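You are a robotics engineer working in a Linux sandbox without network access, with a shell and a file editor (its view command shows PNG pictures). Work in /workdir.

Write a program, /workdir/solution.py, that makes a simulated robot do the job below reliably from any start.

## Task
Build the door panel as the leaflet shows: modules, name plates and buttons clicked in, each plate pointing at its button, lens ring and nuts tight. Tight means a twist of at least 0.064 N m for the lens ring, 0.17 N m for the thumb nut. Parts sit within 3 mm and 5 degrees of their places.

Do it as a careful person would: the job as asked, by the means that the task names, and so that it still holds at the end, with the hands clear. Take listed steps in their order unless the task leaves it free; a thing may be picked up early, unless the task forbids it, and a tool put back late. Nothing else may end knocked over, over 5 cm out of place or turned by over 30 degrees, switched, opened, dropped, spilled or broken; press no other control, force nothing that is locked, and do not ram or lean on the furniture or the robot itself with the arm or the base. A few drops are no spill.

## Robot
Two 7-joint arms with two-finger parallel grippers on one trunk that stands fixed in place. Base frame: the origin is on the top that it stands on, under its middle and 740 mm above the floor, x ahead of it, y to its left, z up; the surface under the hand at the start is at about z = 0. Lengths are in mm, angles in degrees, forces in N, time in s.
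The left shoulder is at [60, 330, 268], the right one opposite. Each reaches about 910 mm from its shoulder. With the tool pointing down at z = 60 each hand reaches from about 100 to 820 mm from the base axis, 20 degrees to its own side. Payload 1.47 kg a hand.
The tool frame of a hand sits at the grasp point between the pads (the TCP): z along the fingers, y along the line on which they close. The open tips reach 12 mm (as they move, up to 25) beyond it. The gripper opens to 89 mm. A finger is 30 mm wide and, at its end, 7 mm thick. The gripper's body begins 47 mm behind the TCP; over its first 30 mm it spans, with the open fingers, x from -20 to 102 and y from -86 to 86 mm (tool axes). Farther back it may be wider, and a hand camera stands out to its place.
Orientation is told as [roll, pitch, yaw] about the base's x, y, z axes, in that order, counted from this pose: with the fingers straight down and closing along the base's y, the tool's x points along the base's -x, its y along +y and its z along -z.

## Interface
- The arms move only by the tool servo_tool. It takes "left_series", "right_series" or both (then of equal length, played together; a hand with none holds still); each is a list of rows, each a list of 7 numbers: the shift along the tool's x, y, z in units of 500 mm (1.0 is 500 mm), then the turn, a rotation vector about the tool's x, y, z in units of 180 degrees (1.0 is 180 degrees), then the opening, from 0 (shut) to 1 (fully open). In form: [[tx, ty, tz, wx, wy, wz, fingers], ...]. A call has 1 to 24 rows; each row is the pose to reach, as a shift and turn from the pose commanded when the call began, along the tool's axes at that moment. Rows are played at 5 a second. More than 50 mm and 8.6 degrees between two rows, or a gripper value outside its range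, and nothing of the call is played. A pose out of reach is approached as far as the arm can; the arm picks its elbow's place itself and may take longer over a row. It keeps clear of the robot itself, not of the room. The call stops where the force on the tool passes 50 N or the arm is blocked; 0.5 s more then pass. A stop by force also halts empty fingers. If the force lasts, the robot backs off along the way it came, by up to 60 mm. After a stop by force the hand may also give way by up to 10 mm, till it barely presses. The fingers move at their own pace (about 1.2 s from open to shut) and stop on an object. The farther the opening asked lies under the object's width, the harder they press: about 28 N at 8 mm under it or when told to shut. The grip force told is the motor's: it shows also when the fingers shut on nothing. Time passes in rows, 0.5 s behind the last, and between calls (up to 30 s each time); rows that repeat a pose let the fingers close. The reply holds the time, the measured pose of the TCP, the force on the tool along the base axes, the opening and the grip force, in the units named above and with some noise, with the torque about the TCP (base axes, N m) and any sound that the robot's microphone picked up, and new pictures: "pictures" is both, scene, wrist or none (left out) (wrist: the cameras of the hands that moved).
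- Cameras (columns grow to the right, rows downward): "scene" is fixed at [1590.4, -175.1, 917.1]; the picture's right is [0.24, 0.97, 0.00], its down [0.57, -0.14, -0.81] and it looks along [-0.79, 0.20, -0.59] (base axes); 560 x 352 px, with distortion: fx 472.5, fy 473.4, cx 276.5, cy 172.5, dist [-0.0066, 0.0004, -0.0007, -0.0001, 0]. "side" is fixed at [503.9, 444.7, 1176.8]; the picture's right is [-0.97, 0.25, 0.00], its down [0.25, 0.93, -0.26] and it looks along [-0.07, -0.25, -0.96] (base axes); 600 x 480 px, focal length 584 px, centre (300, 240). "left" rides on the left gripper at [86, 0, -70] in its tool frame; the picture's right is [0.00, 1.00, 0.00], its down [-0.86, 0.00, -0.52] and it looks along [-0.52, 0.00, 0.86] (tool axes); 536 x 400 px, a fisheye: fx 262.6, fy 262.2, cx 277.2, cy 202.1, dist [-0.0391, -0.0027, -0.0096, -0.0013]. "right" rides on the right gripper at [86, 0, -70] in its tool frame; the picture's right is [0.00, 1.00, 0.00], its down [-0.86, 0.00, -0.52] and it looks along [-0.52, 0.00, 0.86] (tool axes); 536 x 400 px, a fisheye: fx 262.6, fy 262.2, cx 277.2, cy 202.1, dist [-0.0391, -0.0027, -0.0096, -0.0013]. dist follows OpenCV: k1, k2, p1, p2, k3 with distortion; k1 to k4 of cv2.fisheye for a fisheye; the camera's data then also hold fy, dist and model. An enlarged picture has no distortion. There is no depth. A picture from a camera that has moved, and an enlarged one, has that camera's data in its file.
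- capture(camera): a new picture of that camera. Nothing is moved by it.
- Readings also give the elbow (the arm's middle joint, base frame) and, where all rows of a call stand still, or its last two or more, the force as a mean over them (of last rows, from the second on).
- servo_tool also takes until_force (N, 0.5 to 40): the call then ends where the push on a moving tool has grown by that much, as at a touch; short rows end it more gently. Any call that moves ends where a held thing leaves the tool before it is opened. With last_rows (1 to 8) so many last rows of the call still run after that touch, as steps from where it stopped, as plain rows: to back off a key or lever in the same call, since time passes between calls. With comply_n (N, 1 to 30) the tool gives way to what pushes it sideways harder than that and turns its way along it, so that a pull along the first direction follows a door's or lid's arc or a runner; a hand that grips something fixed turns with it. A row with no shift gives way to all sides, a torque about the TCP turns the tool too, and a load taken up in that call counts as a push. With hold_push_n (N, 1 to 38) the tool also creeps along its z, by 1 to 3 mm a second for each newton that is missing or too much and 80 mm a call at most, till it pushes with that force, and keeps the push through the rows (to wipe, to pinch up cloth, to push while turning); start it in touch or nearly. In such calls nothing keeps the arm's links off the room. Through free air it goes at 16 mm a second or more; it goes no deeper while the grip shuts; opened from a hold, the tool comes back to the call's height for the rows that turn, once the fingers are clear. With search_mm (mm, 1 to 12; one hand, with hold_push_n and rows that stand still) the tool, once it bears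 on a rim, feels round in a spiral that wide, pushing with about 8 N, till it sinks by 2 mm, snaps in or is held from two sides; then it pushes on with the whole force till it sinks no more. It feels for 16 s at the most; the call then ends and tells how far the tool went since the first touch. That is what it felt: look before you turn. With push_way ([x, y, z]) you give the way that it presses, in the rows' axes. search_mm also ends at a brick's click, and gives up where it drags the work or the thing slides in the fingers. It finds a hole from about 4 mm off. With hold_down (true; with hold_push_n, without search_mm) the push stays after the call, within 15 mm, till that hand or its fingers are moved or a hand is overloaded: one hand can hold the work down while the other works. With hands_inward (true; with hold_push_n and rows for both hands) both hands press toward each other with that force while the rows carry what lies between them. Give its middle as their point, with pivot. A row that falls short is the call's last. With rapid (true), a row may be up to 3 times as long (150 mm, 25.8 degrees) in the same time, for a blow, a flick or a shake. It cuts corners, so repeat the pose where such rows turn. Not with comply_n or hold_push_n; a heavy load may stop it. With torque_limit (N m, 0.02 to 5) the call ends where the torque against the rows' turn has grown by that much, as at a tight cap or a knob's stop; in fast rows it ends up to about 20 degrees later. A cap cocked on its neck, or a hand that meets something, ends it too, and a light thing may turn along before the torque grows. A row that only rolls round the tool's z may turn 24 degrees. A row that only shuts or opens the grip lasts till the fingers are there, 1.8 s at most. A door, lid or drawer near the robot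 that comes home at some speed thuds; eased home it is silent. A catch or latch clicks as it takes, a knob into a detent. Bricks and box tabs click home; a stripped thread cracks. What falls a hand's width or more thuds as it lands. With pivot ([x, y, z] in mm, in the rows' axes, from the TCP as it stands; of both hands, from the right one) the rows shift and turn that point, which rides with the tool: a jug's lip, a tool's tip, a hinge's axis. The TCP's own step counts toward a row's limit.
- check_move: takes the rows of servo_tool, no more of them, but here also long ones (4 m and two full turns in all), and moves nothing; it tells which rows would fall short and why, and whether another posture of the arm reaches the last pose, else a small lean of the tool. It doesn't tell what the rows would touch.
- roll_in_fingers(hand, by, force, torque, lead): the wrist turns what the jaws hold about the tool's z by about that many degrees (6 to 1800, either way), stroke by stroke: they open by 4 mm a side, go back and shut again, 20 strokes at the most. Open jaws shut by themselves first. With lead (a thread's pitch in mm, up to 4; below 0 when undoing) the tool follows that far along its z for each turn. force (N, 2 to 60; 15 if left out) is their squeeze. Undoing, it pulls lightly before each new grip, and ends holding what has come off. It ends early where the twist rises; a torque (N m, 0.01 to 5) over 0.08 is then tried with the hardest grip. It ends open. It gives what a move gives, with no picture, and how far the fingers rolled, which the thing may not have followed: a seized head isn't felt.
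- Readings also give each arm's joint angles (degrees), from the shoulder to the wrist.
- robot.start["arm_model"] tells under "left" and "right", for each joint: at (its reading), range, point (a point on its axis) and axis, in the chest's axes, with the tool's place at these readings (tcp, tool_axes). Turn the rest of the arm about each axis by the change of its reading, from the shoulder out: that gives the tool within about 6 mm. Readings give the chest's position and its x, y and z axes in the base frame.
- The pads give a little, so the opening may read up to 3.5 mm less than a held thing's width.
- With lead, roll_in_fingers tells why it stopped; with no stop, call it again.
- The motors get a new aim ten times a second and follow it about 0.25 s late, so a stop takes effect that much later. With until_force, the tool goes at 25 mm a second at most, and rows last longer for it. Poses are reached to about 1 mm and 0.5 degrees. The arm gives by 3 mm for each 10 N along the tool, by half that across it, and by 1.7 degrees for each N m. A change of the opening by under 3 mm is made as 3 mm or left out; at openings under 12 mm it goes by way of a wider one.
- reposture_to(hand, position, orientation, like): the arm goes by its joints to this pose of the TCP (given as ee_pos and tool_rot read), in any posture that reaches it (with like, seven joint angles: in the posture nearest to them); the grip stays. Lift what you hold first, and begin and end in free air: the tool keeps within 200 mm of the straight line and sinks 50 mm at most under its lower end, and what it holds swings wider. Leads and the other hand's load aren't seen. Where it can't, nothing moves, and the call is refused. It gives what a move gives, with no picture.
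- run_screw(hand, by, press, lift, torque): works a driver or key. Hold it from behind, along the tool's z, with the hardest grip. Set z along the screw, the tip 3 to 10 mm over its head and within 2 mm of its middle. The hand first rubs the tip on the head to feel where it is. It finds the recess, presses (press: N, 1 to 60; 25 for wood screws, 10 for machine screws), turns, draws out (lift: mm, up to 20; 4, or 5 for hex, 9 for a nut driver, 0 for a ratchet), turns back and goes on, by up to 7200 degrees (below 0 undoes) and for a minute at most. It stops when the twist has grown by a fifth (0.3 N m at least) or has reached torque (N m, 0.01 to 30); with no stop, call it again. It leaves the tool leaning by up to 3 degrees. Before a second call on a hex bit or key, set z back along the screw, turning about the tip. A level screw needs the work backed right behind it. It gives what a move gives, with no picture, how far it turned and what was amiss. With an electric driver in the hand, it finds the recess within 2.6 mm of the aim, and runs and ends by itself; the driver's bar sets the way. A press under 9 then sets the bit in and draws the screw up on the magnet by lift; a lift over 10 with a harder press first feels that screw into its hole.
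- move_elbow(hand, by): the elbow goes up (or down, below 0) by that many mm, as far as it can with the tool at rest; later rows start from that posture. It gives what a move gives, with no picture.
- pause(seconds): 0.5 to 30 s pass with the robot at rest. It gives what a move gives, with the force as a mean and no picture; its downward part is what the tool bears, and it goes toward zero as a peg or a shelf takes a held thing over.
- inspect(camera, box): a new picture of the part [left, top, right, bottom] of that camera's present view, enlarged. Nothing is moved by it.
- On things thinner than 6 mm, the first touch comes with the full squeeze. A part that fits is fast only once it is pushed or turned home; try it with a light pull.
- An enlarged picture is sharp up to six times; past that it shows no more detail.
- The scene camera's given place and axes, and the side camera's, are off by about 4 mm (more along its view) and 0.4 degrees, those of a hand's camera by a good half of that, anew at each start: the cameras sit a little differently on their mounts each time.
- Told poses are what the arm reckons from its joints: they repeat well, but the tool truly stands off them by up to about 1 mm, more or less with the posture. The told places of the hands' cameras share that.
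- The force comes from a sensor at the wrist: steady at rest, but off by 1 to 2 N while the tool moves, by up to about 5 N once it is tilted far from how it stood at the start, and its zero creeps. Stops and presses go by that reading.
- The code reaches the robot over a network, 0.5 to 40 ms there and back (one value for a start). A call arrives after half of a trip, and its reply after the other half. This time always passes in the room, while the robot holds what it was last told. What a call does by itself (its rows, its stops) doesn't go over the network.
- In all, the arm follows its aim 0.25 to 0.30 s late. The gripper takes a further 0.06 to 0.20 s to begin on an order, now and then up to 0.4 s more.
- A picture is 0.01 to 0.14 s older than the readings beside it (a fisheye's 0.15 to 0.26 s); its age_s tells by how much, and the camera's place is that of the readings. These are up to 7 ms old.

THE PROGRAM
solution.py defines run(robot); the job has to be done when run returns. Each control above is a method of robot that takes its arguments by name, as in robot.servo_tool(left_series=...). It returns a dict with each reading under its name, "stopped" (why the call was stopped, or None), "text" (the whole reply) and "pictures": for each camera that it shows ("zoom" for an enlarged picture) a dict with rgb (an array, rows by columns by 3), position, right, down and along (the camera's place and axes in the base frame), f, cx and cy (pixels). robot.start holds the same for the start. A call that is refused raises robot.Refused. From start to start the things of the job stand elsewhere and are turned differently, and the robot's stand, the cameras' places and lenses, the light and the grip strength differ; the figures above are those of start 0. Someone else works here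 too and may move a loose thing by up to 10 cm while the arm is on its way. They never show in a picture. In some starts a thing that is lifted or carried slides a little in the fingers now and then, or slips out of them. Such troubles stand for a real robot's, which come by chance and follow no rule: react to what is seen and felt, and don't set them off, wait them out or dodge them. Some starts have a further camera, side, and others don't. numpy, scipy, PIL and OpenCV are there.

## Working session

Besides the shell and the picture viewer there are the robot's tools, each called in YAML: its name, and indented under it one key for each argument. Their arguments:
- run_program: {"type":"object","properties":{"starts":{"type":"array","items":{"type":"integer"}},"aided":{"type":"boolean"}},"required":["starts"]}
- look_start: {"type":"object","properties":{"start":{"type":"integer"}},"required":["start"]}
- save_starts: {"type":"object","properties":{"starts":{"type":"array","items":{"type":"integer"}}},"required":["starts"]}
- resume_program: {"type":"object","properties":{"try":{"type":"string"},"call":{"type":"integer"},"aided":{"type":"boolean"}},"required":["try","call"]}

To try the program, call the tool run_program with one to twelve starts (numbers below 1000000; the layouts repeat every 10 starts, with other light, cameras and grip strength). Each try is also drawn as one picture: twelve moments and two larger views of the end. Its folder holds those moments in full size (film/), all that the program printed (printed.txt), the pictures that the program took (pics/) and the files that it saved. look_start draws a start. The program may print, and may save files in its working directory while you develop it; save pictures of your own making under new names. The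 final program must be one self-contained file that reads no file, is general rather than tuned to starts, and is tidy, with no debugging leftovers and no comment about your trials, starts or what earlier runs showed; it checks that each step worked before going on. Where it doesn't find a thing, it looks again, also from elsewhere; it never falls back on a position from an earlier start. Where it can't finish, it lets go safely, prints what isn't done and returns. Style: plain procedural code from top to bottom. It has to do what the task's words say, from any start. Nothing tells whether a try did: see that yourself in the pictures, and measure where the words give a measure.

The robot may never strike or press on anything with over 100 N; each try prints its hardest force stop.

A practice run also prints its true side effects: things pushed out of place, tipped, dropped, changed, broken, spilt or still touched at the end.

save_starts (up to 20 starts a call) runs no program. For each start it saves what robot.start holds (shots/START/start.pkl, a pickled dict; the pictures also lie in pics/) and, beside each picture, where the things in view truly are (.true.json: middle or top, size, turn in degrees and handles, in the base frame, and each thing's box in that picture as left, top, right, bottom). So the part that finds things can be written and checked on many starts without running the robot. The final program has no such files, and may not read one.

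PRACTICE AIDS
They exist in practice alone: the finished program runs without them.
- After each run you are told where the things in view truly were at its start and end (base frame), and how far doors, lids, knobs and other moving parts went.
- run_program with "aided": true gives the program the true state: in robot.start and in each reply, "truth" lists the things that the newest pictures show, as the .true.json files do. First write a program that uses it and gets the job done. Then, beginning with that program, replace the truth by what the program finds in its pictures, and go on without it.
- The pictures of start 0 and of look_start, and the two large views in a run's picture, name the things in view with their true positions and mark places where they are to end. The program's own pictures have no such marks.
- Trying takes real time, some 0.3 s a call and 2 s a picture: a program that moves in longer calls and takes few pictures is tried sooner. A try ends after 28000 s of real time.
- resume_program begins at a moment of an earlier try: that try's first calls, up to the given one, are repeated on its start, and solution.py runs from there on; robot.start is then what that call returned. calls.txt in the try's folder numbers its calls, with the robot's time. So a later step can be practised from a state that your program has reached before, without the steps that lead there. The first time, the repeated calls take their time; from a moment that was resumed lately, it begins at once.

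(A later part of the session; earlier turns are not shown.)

run_program:
  starts: [31]

```text
start 31: the program ran to its end; ended at 225 s after 206 calls; force stops 0; side effects: none; picture: runs/019_start31/film.png
truly, at the start (base frame, mm): side rail middle [494.0, 70.0, 23.0], turned 135.0 degrees; end block middle [410.0, 304.0, 16.0], turned 123.0 degrees; side rail middle [610.0, 71.0, 23.0], turned -26.0 degrees; end block middle [291.0, 303.0, 18.0], turned 135.0 degrees; camera module middle [580.0, -191.0, 26.0], turned 135.0 degrees; speaker module middle [500.0, -300.0, 15.0], turned 2.0 degrees; reader module middle [641.0, -120.0, 23.0], turned -149.0 degrees; lens ring middle [701.0, -214.0, 14.0], turned -59.0 degrees; white name plate middle [65.0, 210.0, 9.0], turned 65.0 degrees; call button middle [290.0, 167.0, 16.0], turned 42.0 degrees; yellow name plate middle [237.0, 131.0, 16.0], turned 135.0 degrees; call button middle [243.0, 257.0, 16.0], turned -54.0 degrees; green name plate middle [194.0, 173.0, 16.0], turned 135.0 degrees; call button middle [151.0, 269.0, 16.0], turned -112.0 degrees; thumb nut middle [228.0, 313.0, 16.0], turned -117.0 degrees; thumb nut middle [258.0, 415.0, 11.0], turned -141.0 degrees
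truly, at the end (base frame, mm): side rail middle [494.0, 70.0, 23.0], turned 135.0 degrees; end block middle [410.0, 304.0, 16.0], turned 123.0 degrees; side rail middle [610.0, 71.0, 23.0], turned -26.0 degrees; end block middle [291.0, 303.0, 18.0], turned 135.0 degrees; camera module middle [580.0, -191.0, 26.0], turned 135.0 degrees; speaker module middle [500.0, -300.0, 15.0], turned 2.0 degrees; reader module middle [641.0, -120.0, 23.0], turned -149.0 degrees; lens ring middle [701.0, -214.0, 14.0], turned -59.0 degrees; white name plate middle [65.0, 210.0, 9.0], turned 65.0 degrees; call button middle [290.0, 167.0, 16.0], turned 42.0 degrees; yellow name plate middle [237.0, 131.0, 16.0], turned 135.0 degrees; call button middle [243.0, 257.0, 16.0], turned -54.0 degrees; green name plate middle [194.0, 173.0, 16.0], turned 135.0 degrees; call button middle [151.0, 269.0, 16.0], turned -112.0 degrees; thumb nut middle [228.0, 313.0, 16.0], turned -117.0 degrees; thumb nut middle [258.0, 415.0, 11.0], turned -141.0 degrees
grees; [-65. -18.  -0. 110.  -0.  88.  -0.] [  1.  34.  50.  85. -23.  80. -68.] [-39. 566. 209.  -2.   7. -82.]
   refused: left 30 (row 21: joint 7 at its end (1 is at the shoulder); short by 9.0 mm and 72.0 degrees; [-65. -18.  -0. 110.  -0.  88.  -0.] [  2.  34.  50.  85. -23.  79. -68.] [-39. 566. 209.  -2.   7. -82.]
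   refused: left 26 (row 23: joint 7 at its end (1 is at the shoulder); short by 6.0 mm and 55.0 degrees; [-65. -18.  -0. 110.  -0.  88.  -0.] [ -7.  10.  49. 113. -10.  53. -78.] [-39. 527. 209.  -0.  -7. -85.]
   refused: left 31 (row 20: joint 7 at its end (1 is at the shoulder); short by 13.0 mm and 60.0 degrees [-65. -18.  -0. 110.  -0.  88.  -0.] [ -8.  10.  49. 113. -10.  53. -78.] [-39. 527. 209.  -0.  -7. -85.]
   refused: left 31 (row 20: joint 7 at its end (1 is at the shoulder); short by 13.0 mm and 60.0 degrees [-65. -18.  -0. 110.  -0.  88.  -0.] [ -8.  10.  49. 113. -10.  53. -78.] [-39. 527. 209.  -0.  -7. -85.]
   refused: left 32 (row 20: joint 7 at its end (1 is at the shoulder); short by 13.0 mm and 60.0 degrees [-65. -18.  -0. 110.  -0.  88.  -0.] [ -8.  11.  50. 113. -10.  53. -77.] [-39. 527. 209.  -0.  -7. -85.]
   refused: left 32 (row 20: joint 7 at its end (1 is at the shoulder); short by 13.0 mm and 60.0 degrees [-65. -18.  -0. 110.  -0.  88.  -0.] [ -8.  11.  50. 113. -10.  53. -77.] [-39. 527. 209.  -0.  -7. -85.]
   refused: left 34 (row 19: joint 7 at its end (1 is at the shoulder); short by 14.0 mm and 67.0 degrees [-65. -18.  -0. 110.  -0.  88.  -0.] [-10.  11.  52. 113. -11.  53. -77.] [-39. 527. 209.  -0.  -7. -85.]
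   refused: left 34 (row 19: joint 7 at its end (1 is at the shoulder); short by 14.0 mm and 67.0 degrees [-65. -18.  -0. 110.  -0.  88.  -0.] [-10.  11.  52. 113. -11.  53. -77.] [-39. 527. 209.  -0.  -7. -85.]
   refused: left 36 (row 19: the arm is stretched; short by 26.0 mm and 250.0 degrees; another posture of [-65. -18.  -0. 110.  -0.  88.  -0.] [-15.  13.  58. 113. -14.  54. -75.] [-39. 527. 209.  -0.  -7. -85.]
   refused: left 36 (row 19: the arm is stretched; short by 26.0 mm and 243.0 degrees; another posture of [-65. -18.  -0. 110.  -0.  88.  -0.] [-15.  13.  58. 113. -14.  54. -75.] [-39. 527. 209.  -0.  -7. -85.]
left [424.57   0.01   7.97] yaw 135.17 tilt 0.04 [ 2.89  2.71 -2.34] [0.04 0.08 0.05]
missing [] views 24 t 225.2 real 318 rea:0.74 spe:0.70 cam:0.67 rai:0.61 blo:0.60 blo:0.60 rai:0.56 but:0.62 but:0.61 gre:0.58 yel:0.54 but:0.53 whi:0.51 rin:0.47 nut:0.34 nut:0.34
```

```bash
cd /workdir && ls && wc -l src/*.py x/*.py
```

```text
ba0.py
build.sh
cal7.npy
cand30.pkl
cand31.pkl
cand32.pkl
cand33.pkl
cand34.pkl
cand35.pkl
cand36.pkl
cand37.pkl
cand38.pkl
cand39.pkl
dev.py
ds.py
e1.py
e2.py
e3.py
e4.py
e5.py
e6.py
kin.py
layouts.json
mk.sh
mk2.sh
mock.py
mont.py
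mounts.pkl
mounts2.pkl
o1.txt
o2.py
o2.txt
old
ortho.py
pics
runs
scene0.pkl
shots
solution.py
src
start0
t1.py
t10.py
t11.py
t12.py
t13.py
t14.py
t15.py
t16.py
t17.py
t18.py
t19.py
t2.py
t3.py
t4.py
t5.py
t6.py
t7.py
t8.py
t9.py
tri.py
truth.py
tune.py
v
x
xlib.py
   95 src/a_base.py
  179 src/b_models.py
  159 src/c_fit.py
   80 src/d_arm.py
   64 src/e_room.py
  208 src/f_move.py
   95 src/g_find.py
   58 src/g_look.py
  237 src/h_scene.py
   38 x/dbg.py
   56 x/e10.py
   24 x/e11.py
   30 x/e12.py
   20 x/e13.py
   20 x/e14.py
   37 x/e7.py
   31 x/e8.py
   33 x/e9.py
  147 x/m0.py
 1611 total
```

```bash
cd /workdir && cat src/a_base.py src/b_models.py src/c_fit.py
```

```text
"""Builds the door panel: modules, lens ring, name plates, buttons, rails, end blocks, thumb nuts.

The hand cameras find every part by fitting its edges in several pictures. Each part is then
taken by the hand that reaches it, measured again between the fingers, set in, pressed or screwed
home, and checked. Lengths are in mm, angles in degrees, poses are 4 x 4 matrices.
"""
from functools import lru_cache
from itertools import combinations, product

import cv2
import numpy as np
from scipy import ndimage
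from scipy.spatial.transform import Rotation


class Trouble(Exception):
    """A step did not go as planned."""


# ---------------------------------------------------------------- geometry
# Most of these take a stack of poses or points as well as a single one.

def vec(*values):
    return np.array(values, float)


def length(v):
    return np.linalg.norm(v, axis=-1)


def unit(v):
    return v / np.maximum(length(v), 1e-9)[..., None]


def wrap(angle):
    return (angle + 180) % 360 - 180


def heading(v):
    return np.degrees(np.arctan2(v[..., 1], v[..., 0]))


def angle_between(a, b):
    return np.degrees(np.arccos(np.clip(np.sum(unit(a) * unit(b), -1), -1, 1)))


def pose(shift=(0, 0, 0), turn=(0, 0, 0)):
    """The pose with this origin and this rotation vector."""
    shift, turn = np.broadcast_arrays(np.asarray(shift, float), np.asarray(turn, float))
    T = np.zeros((*shift.shape[:-1], 4, 4))
    T[..., :3, :3] = Rotation.from_rotvec(np.radians(turn).reshape(-1, 3)).as_matrix().reshape(*shift.shape, 3)
    T[..., :3, 3], T[..., 3, 3] = shift, 1
    return T


def pose_of_axes(x, y, z, origin):
    T = np.eye(4)
    T[:3] = np.array([x, y, z, origin], float).T
    T[:3, :3] = Rotation.from_matrix(T[:3, :3]).as_matrix()
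    return T


def spin(angle):
    return pose(turn=np.multiply.outer(angle, UP))


def lifted(T, height):
    return pose(np.multiply.outer(height, UP)) @ T


def inverse(T):
    return np.linalg.inv(T)


def apply(T, points):
    points = np.asarray(points, float)
    origin = T[..., :3, 3] if points.ndim == 1 else T[..., None, :3, 3]
    return points @ np.swapaxes(T[..., :3, :3], -1, -2) + origin


def turn_of(T):
    return np.degrees(Rotation.from_matrix(T[..., :3, :3].reshape(-1, 3, 3)).as_rotvec()).reshape(*T.shape[:-2], 3)


def turn_onto(a, b):
    """The shortest rotation vector that brings direction a onto b."""
    return unit(np.cross(a, b + vec(0, 1e-7, 0))) * angle_between(a, b)[..., None]


def turned_about(T, point, turn):
    return pose(point, turn) @ pose(-np.asarray(point)) @ T


UP = vec(0, 0, 1)
DOWN = pose(turn=(0, 180, 0))


# ---------------------------------------------------------------- shapes
# A body is a list of edge samples and a list of convex solids. An edge sample is a row: point,
# tangent, the normals of the two faces that meet there, polarity (1: brighter on the left,
# -1: darker, 0: unknown), whether it shows only as a contour, and weight.

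def edge(a, b, normal, other, polarity=0, contour=0, weight=1.0, step=2.5):
    a, b = np.asarray(a, float), np.asarray(b, float)
    count = max(1, round(length(b - a) / step))
    return [[*(a + (b - a) * (k + 0.5) / count), *unit(b - a), *normal, *other, polarity, contour, weight]
            for k in range(count)]


def circle(x, y, z, radius, polarity=0, wall=False, facing=1, weight=1.0):
    """A level circle: the rim of a cylinder's wall, or else a mark or a hole."""
    outs = spin(np.linspace(0, 360, max(12, round(2.8 * radius)), endpoint=False))[:, :3, 0]
    return [[*(vec(x, y, z) + radius * out), *np.cross(UP, out), *(facing * UP), *(out if wall else facing * UP),
             polarity, 0, weight] for out in outs]


def rectangle(x0, x1, y0, y1):
    return [(x0, y0), (x1, y0), (x1, y1), (x0, y1)]


def outline(corners, z, polarity=0, weight=1.0, step=2.5):
    return [row for a, b in zip(corners, corners[1:] + corners[:1])
            for row in edge((*a, z), (*b, z), UP, UP, polarity, 0, weight, step)]


def solid(corners, z0, z1):
    """A convex prism as its planes (normal, offset) and its corner points."""
    a = np.array([(*c, 0) for c in corners], float)
    normals = unit(np.cross(np.roll(a, -1, 0) - a, UP))
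    planes = np.r_[np.c_[normals, np.sum(normals * a, 1)], [[0, 0, 1, z1], [0, 0, -1, -z0]]]
    return dict(planes=planes, corners=np.r_[a + z0 * UP, a + z1 * UP])


def prism(corners, z0, z1, bevel=0.0, step=2.5):
    body = solid(corners, z0, z1)
    rows, count, inset = [], len(corners), bevel / 2
    for k in range(count):
        a, b = vec(*corners[k], 0), vec(*corners[(k + 1) % count], 0)
        normal, before = body["planes"][k, :3], body["planes"][(k - 1) % count, :3]
        for z, face in ((z1 - inset, UP), (z0 + inset, -UP)):
            shift = z * UP - inset * normal
            rows += edge(a + shift, b + shift, face, normal, step=step)
        a = a - inset * (normal + before)
        rows += edge(a + z0 * UP, a + z1 * UP, normal, before, step=step)
    return rows, [body]


def box(x0, x1, y0, y1, z0, z1, bevel=0.0, step=2.5):
    return prism(rectangle(x0, x1, y0, y1), z0, z1, bevel, step)


def post(x, y, radius, z0, z1):
    return solid([(x, y) + radius * out for out in spin(np.arange(0, 360, 30))[:, :2, 0]], z0, z1)


def cylinder(x, y, radius, z0, z1, step=2.5):
    rows = circle(x, y, z1, radius, wall=True) + circle(x, y, z0, radius, wall=True, facing=-1)
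    outs = spin(np.arange(0, 361, 10))[:, :3, 0]
    for a, b in zip(outs, outs[1:]):
        foot = vec(x, y, 0) + radius * unit(a + b)
        rows += edge(foot + z0 * UP, foot + z1 * UP, a, b, contour=1, step=step)
    return rows, [post(x, y, radius, z0, z1)]


def moved(body, T):
    rows, R = np.array(body[0]), T[:3, :3]
    rows[:, :12] = np.c_[apply(T, rows[:, :3]), (rows[:, 3:12].reshape(-1, 3) @ R.T).reshape(-1, 9)]
    return list(rows), [dict(corners=apply(T, s["corners"]), planes=np.c_[
        s["planes"][:, :3] @ R.T, s["planes"][:, 3] + s["planes"][:, :3] @ R.T @ T[:3, 3]]) for s in body[1]]


def shape(bodies, marks=(), extra=()):
    """Bodies joined, with marks that only show and extra solids that only take room."""
    solids = [s for _, group in bodies for s in group] + list(extra)
    rims = np.array([row for rows, _ in bodies for row in rows])
    corners = np.concatenate([s["corners"] for s in solids])
    low, high = corners.min(0), corners.max(0)
    return dict(edges=np.array([*rims, *marks]), solids=solids, corners=corners, middle=(low + high) / 2,
                size=high - low, points=np.r_[corners, rims[rims[:, 13] == 0, :3][::2]])


def distance(solids, points):
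    """How far each point is from the solids, negative inside: exact for boxes, else rather less."""
    result = np.inf
    for s in solids:
        over = points @ s["planes"][:, :3].T - s["planes"][:, 3]
        far = over.max(-1)
        result = np.minimum(result, np.where(far > 0, length(np.maximum(over, 0)), far) if over.shape[-1] == 6 else far)
    return result


def tip_reach(gap):
    """How far the finger tips reach beyond the TCP."""
    return np.interp(gap, (0, 15, 30, 50, 70, 89), (24.7, 25.6, 25.3, 23.3, 18.9, 12.6))


@lru_cache(maxsize=None)
def hand_shape(narrow, wide):
    """The room that a hand takes while its fingers go between two openings."""
    tip, bodies = tip_reach(narrow), []
    for side, (half, near, far, front, back) in product((-1, 1), FINGER):
        ys = sorted((side * (narrow / 2 + near), side * (wide / 2 + far)))
        bodies.append(box(-half, half, *ys, tip - back, tip - front, step=2.5 if front < 20 else 8))
    return shape(bodies + [box(*limits, step=10) for limits in HAND_BODY])


def module_shape(half, bodies, marks):
    return shape([box(-half, half, -27, 27, 0, 29.4)] + bodies, marks)


FINGER = ((15.8, 0, 7, 0, 40), (8.5, 7, 14.5, 7, 40), (15, 3, 19, 40, 75), (10, 19, 53, 52, 100))
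HAND_BODY = ((-25, 30, -54, 54, -80, -47), (-39, 39, -54, 54, -165, -80), (-56, -39, -17, 17, -123, -82),
             (39, 110, -16, 16, -125, -66))

MAT_TOP, PANEL_TOP = 8.0, 30.0
BAYS = {"camera": -101.0, "speaker": -49.0, "reader": -5.0}
ROWS = {"white": 38.0, "yellow": 72.0, "green": 106.0}
PLATE_Y, BUTTON_Y, RAIL_Y, PIN_X, PIN_Y, STUD_X = -10.9, 17.1, 35.0, 90.0, 34.5, 144.0
PINS = list(product((-PIN_X, PIN_X), (-PIN_Y, PIN_Y)))
FRAMES = [rectangle(x - 9.5, x + 9.5, PLATE_Y - 15.7, PLATE_Y + 15.7) for x in ROWS.values()]

SHAPES = {
    "camera": module_shape(25.9, [cylinder(0, 0, 9.5, 29.4, 35)], circle(0, 0, 36, 5.8, -1, weight=2) + [
        row for x, y in product((-19, 19), (-20, 20)) for row in circle(x, y, 30, 1.9, 1)]),
    "speaker": module_shape(22, [], [
        row for x in range(-15, 16, 5) for row in outline(rectangle(x - 1.1, x + 1.1, -19, 19), 30.3, -1, step=5)]),
    "reader": module_shape(18, [], [
        row for r in (3.9, 7.9, 11.9) for row in circle(0, 0, 30, r, -1) + circle(0, 0, 30, r + 1.2, 1)]),
    "ring": shape([cylinder(0, 0, 14.5, 0, 11)],
                  circle(0, 0, 11, 10.5, weight=1.5) + circle(0, 0, 0, 10.5, facing=-1, weight=1.5)),
    "plate": shape([box(-9, 9, -15, 15, 0, 5.9, 0.2), prism([(-9, -15), (9, -15), (9, 8), (0, 15), (-9, 8)], 5.9, 15)]),
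    "button": shape([cylinder(0, 0, 7.95, 0.5, 15)],
                    circle(0, 0, 16.1, 4.95) + circle(0, 0, 16.1, 5.9) + circle(0, 0, 16.1, 6.9, weight=0.5)),
    "rail": shape([box(-127, 127, -7, 7, 0, 10.2, 0.6, 5), box(-117, 117, 4, 7, 10.2, 30.1, 0.7, 5)],
                  [row for x in (-PIN_X, PIN_X) for row in circle(x, -0.5, 10, 3.25, -1, weight=3)
                   + circle(x, -0.5, 0, 3.25, 1, facing=-1, weight=3)]),
    "block": shape([box(-16, 16, -42, 42, 0, 20, 0.4), box(-25.2, -16, 29, 42, 10.3, 20, 0.3),
                    box(-25.2, -16, -42, -29, 10.3, 20, 0.3)],
                   circle(0, 0, 20, 3.7, -1, weight=2) + circle(0, 0, 0, 3.7, 1, facing=-1, weight=2)),
    "nut": shape([cylinder(0, 0, 11.4, 4.2, 14.4), cylinder(0, 0, 7, 0, 4.2)], circle(0, 0, 0, 3.2, 1, facing=-1),
                 [post(0, 0, 5, 14, 16)]),
    "panel": shape([box(-159.6, 159.6, -42.2, 42.2, 0, PANEL_TOP, 0.5, 4)],
                   outline(rectangle(-128.9, 128.9, -28.75, 28.75), PANEL_TOP, -1, step=4)
                   + [row for x in ROWS.values() for row in circle(x, BUTTON_Y, 36, 8.75, -1, weight=2)
                      + circle(x, BUTTON_Y, 36, 10.2, 1, weight=2)]
                   + [row for corners in FRAMES for row in outline(corners, 35.1, -1, 0.5)]
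                   + [row for x, y in PINS for row in circle(x, y, 38, 1.2, 1)]
                   + [row for x in (-STUD_X, STUD_X) for row in cylinder(x, 0, 2.95, 32, 58)[0] if row[13]],
                   [solid(rectangle(26, 118, -29, 28), PANEL_TOP, 35.3)]
                   + [solid(rectangle(x - 19, x + 19, -51, 51), 0, 16) for x in (-151, 151)]
                   + [post(x, y, 2.5, PANEL_TOP, 38) for x, y in PINS]
                   + [post(x, 0, 3, PANEL_TOP, 60) for x in (-STUD_X, STUD_X)]),
    "mat": shape([box(-400, 400, -185, 85, -MAT_TOP, 0, step=10)]),
    "leaflet": shape([box(-210, 210, 0, 302, -3, 0, step=8),
                      moved(box(-210, 210, 0, 190, -4, 0, step=8), pose((0, 0, -2), (-60, 0, 0)))],
                     outline(rectangle(8.8, 192.8, 21.8, 70.4), 0, -1, step=5)
                     + outline(rectangle(-201, 0, 8.8, 96.4), 0, weight=0.5, step=8)
                     + outline(rectangle(-101, 101, 96.4, 184.8), 0, weight=0.5, step=8)),
    "table": shape([box(-2000, 2000, -2000, 2000, -200, 0, step=4000)]),
    "trunk": shape([box(-130, 58, -27, 27, 60, 90, step=5), box(-260, -35, -35, 35, 90, 700, step=20),
                    cylinder(0, 0, 50, 0, 60, 100)]),
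    "column": shape([cylinder(0, 0, 64, 0, 15, 100), cylinder(0, 0, 50, 15, 330, 400),
                     box(-115, -45, -30, 30, 0, 110, step=20)]),
}
SHAPES["station"] = shape([(SHAPES[kind]["edges"], SHAPES[kind]["solids"]) for kind in ("panel", "mat")])

# For each kind: the turn about its z after which it looks the same (0: round), and the directions
# in its frame that can point up when it lies on a top.
SIDES = [(1, 0, 0), (0, 1, 0)]
PERIOD = dict(camera=180, speaker=180, reader=180, ring=0, plate=360, button=0, rail=360, block=360, nut=0, panel=360)
RESTS = dict.fromkeys(BAYS, [UP, -UP] + SIDES) | dict(
    ring=[UP, SIDES[1]], button=[UP, -UP, SIDES[1]], nut=[UP, -UP, SIDES[1]], panel=[UP],
    plate=[UP, -UP, (-1, 0, 0)] + SIDES, block=[UP, -UP, (-1, 0, 0)] + SIDES, rail=[UP, (0, -1, 0), (0, 0.87, -0.49)])
LARGE, SMALL = (*BAYS, "rail", "block"), ("ring", "plate", "button", "nut")


# ---------------------------------------------------------------- fitting shapes to pictures
# A view is an enlarged hand picture with its lens data, the tool's pose and the
# hand's name. MOUNT holds each camera's pose on its tool.

MOUNT = {}


def make_view(picture, hand, tool, gap):
    rgb = picture["rgb"].astype(np.float32)
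    red, green, blue = rgb[..., 0], rgb[..., 1], rgb[..., 2]
    colour = cv2.GaussianBlur(np.dstack([(red + green + blue) / 3, 0.6 * (red - green),
                                         0.3 * (red + green) - 0.6 * blue]), (0, 0), 1.1)
    gx, gy = (cv2.Sobel(colour, cv2.CV_32F, *d, ksize=3) / 8 for d in ((1, 0), (0, 1)))
    grain = np.percentile(np.sqrt(np.sum(gx ** 2 + gy ** 2, 2))[::4, ::4], 25)
    fingers = hand_shape(round(gap), round(gap))["solids"][:2 * len(FINGER)]
    return dict(rgb=picture["rgb"], colour=colour, grain=grain, hand=hand, tool=tool, fingers=fingers, f=picture["f"],
                centre=vec(picture["cx"], picture["cy"]))


def eye(view):
    return view["tool"] @ MOUNT[view["hand"]]


def project(view, points):
    local = apply(inverse(eye(view)), points)
    return view["centre"] + view["f"] * local[..., :2] / np.maximum(local[..., 2:], 1)


def in_picture(view, pixels, margin=3):
    return np.all((pixels > margin) & (pixels < np.array(view["rgb"].shape[1::-1]) - 1 - margin), -1)


def sample(image, pixels):
    flat = pixels.reshape(len(pixels), -1, 2).astype(np.float32)
    values = cv2.remap(image, flat, None, cv2.INTER_LINEAR, borderMode=cv2.BORDER_REPLICATE)
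    return values.reshape(*pixels.shape[:-1], *image.shape[2:])


def hidden(solids, points, origin, shrink):
    """Whether the solids, shrunk a little, lie between the points and the origin."""
    result = np.zeros(len(points), bool)
    for s in solids:
        normals = s["planes"][:, :3]
        room = s["planes"][:, 3] - shrink - points @ normals.T
        rate = (origin - points) @ normals.T + 1e-9
        enter = np.max(np.where(rate < 0, room / rate, 0), 1)
        leave = np.min(np.where(rate > 0, room / rate, 1), 1)
        result |= np.maximum(enter, 0) < leave
    return result


def seen(view, points, others=()):
    """Whether points are in the picture and not behind the fingers or other things."""
    origin = eye(view)[:3, 3]
    visible = in_picture(view, project(view, points))
    for solids, T in [(view["fingers"], view["tool"]), *((o["form"]["solids"], o["pose"]) for o in others)]:
        back = inverse(T)
        visible[visible] &= ~hidden(solids, apply(back, points[visible]), apply(back, origin), 0.3)
    return visible


def facing_edges(edges, origin, least):
    """The edge samples that lie on a face turned toward the origin, or on the contour."""
    sight = unit(origin - edges[:, :3])
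    first, second = np.sum(sight * edges[:, 6:9], 1), np.sum(sight * edges[:, 9:12], 1)
    return edges[np.where(edges[:, 13] > 0, first * second < 0, np.maximum(first, second) > least)]


def visible_edges(form, T, view, others=()):
    origin = apply(inverse(T), eye(view)[:3, 3])
    edges = facing_edges(form["edges"], origin, 0.1)
    edges = edges[seen(view, apply(T, edges[:, :3]), others)]
    return edges[~hidden(form["solids"], edges[:, :3], origin, 0.5)]


def edge_profiles(edges, T, view, reach):
    """The strength (0 to 1) of the picture's edges across each edge sample, within reach mm."""
    points = apply(T, edges[:, :3])
    pixels = project(view, points)
    along = unit(project(view, points + 0.1 * edges[:, 3:6] @ T[:3, :3].T) - pixels)
    left = np.c_[along[:, 1], -along[:, 0]]
    scale = view["f"] / np.linalg.norm(points.mean(0) - eye(view)[:3, 3])
    span = max(reach * scale, 1.2)
    offsets = np.linspace(-1, 1, 2 * int(np.clip(1.5 * span, 4, 20)) + 1) * 1.5 * span
    grid = pixels[:, None] + offsets[:, None] * left[:, None]
    slide = max(0.6 * scale, 1)
    behind, here, ahead = (sample(view["colour"], grid + k * slide * along[:, None]) for k in (-1, 0, 1))
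    across = np.gradient(behind + here + ahead, axis=1) / (3 * (offsets[1] - offsets[0]))
    skew = (ahead - behind) / (2 * slide)
    strength = np.maximum(np.linalg.norm(across, axis=2) - 1.5 * np.linalg.norm(skew, axis=2) - view["grain"], 0)
    strength[edges[:, 12:13] * across[..., 0] < 0] = 0
    return points, left, offsets, span, strength


def nearest_edges(edges, T, view, reach):
    """For each edge sample, the offset in pixels to the likeliest edge and the trust in it."""
    points, left, offsets, span, strength = edge_profiles(edges, T, view, reach)
    before, here, after = strength[:, :-2], strength[:, 1:-1], strength[:, 2:]
    trust = here / (here + 1 + 1.5 * view["grain"]) * ((here >= before) & (here > after))
    merit = trust * np.exp(-0.5 * (offsets[1:-1] / span) ** 2)
    row, best = np.arange(len(edges)), np.argmax(merit, 1)
    a, b, c = before[row, best], here[row, best], after[row, best]
    offset = offsets[1:-1][best] + (offsets[1] - offsets[0]) * 0.5 * (c - a) / np.maximum(2 * b - a - c, 1e-6)
    return points, left, offset, span, trust[row, best]


def edge_score(form, T, views, others=(), tolerance=0.6):
    """The share (0 to 1) of the shape's visible edges that the views show in this pose."""
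    found = total = 0.0
    for view in views:
        edges = visible_edges(form, T, view, others)
        if len(edges):
            _, _, offset, span, trust = nearest_edges(edges, T, view, tolerance)
            found += np.sum(edges[:, 14] * trust * np.exp(-0.5 * np.minimum(offset / span, 5) ** 2))
            total += np.sum(edges[:, 14])
    return found / (total + 8)


def fit(form, start, views, slack, reaches, others=(), mount_of=None):
    """Moves a shape from its start pose until its edges lie on those in the views.

    slack is the likely error of the start: three shifts of the shape's middle and three turns,
    along the shape's own axes. reaches are the distances searched, round by round. With mount_of,
    that hand's camera mount is fitted too.
    """
    T = start.copy()
    centre = pose(form["middle"])
    stiffness = 1 / np.r_[slack[:3], np.radians(slack[3:]), 2, 2, 2, np.radians([0.4] * 3)] ** 2
    mount_start = MOUNT[mount_of].copy() if mount_of else None
    for reach in reaches:
        blocks, errors, weights = [], [], []
        for view in views:
            edges = visible_edges(form, T, view, others)
            if len(edges) < 4:
                continue
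            points, left, offset, span, trust = nearest_edges(edges, T, view, reach)
            E = eye(view)
            local = apply(inverse(E), points)
            pull = np.c_[left, -np.sum(left * local[:, :2], 1) / local[:, 2]]
            own = pull @ E[:3, :3].T @ T[:3, :3]
            block = np.c_[own, np.cross(edges[:, :3] - form["middle"], own), -pull, -np.cross(local, pull)]
            blocks.append(block * np.repeat((1, view["hand"] == mount_of), 6))
            errors.append(offset * local[:, 2] / view["f"])
            weights.append(trust * edges[:, 14])
        if not blocks:
            break
        J, error, weight = np.concatenate(blocks), np.concatenate(errors), np.concatenate(weights)
        drifts = [inverse(start @ centre) @ T @ centre, inverse(mount_start) @ MOUNT[mount_of] if mount_of else pose()]
        drift = np.concatenate([np.r_[d[:3, 3], np.radians(turn_of(d))] for d in drifts])
        step = np.zeros(12)
        for width in (reach, reach / 2, reach / 3, reach / 3):
            w = weight / (1 + ((error - J @ step) / width) ** 2) ** 2 / (0.6 + reach) ** 2
            step = np.linalg.solve(J.T @ (J * w[:, None]) + np.diag(stiffness), J.T @ (w * error) - stiffness * drift)
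        T = T @ centre @ pose(step[:3], np.degrees(step[3:6])) @ inverse(centre)
        if mount_of:
            MOUNT[mount_of] = MOUNT[mount_of] @ pose(step[6:9], np.degrees(step[9:]))
    return T
```

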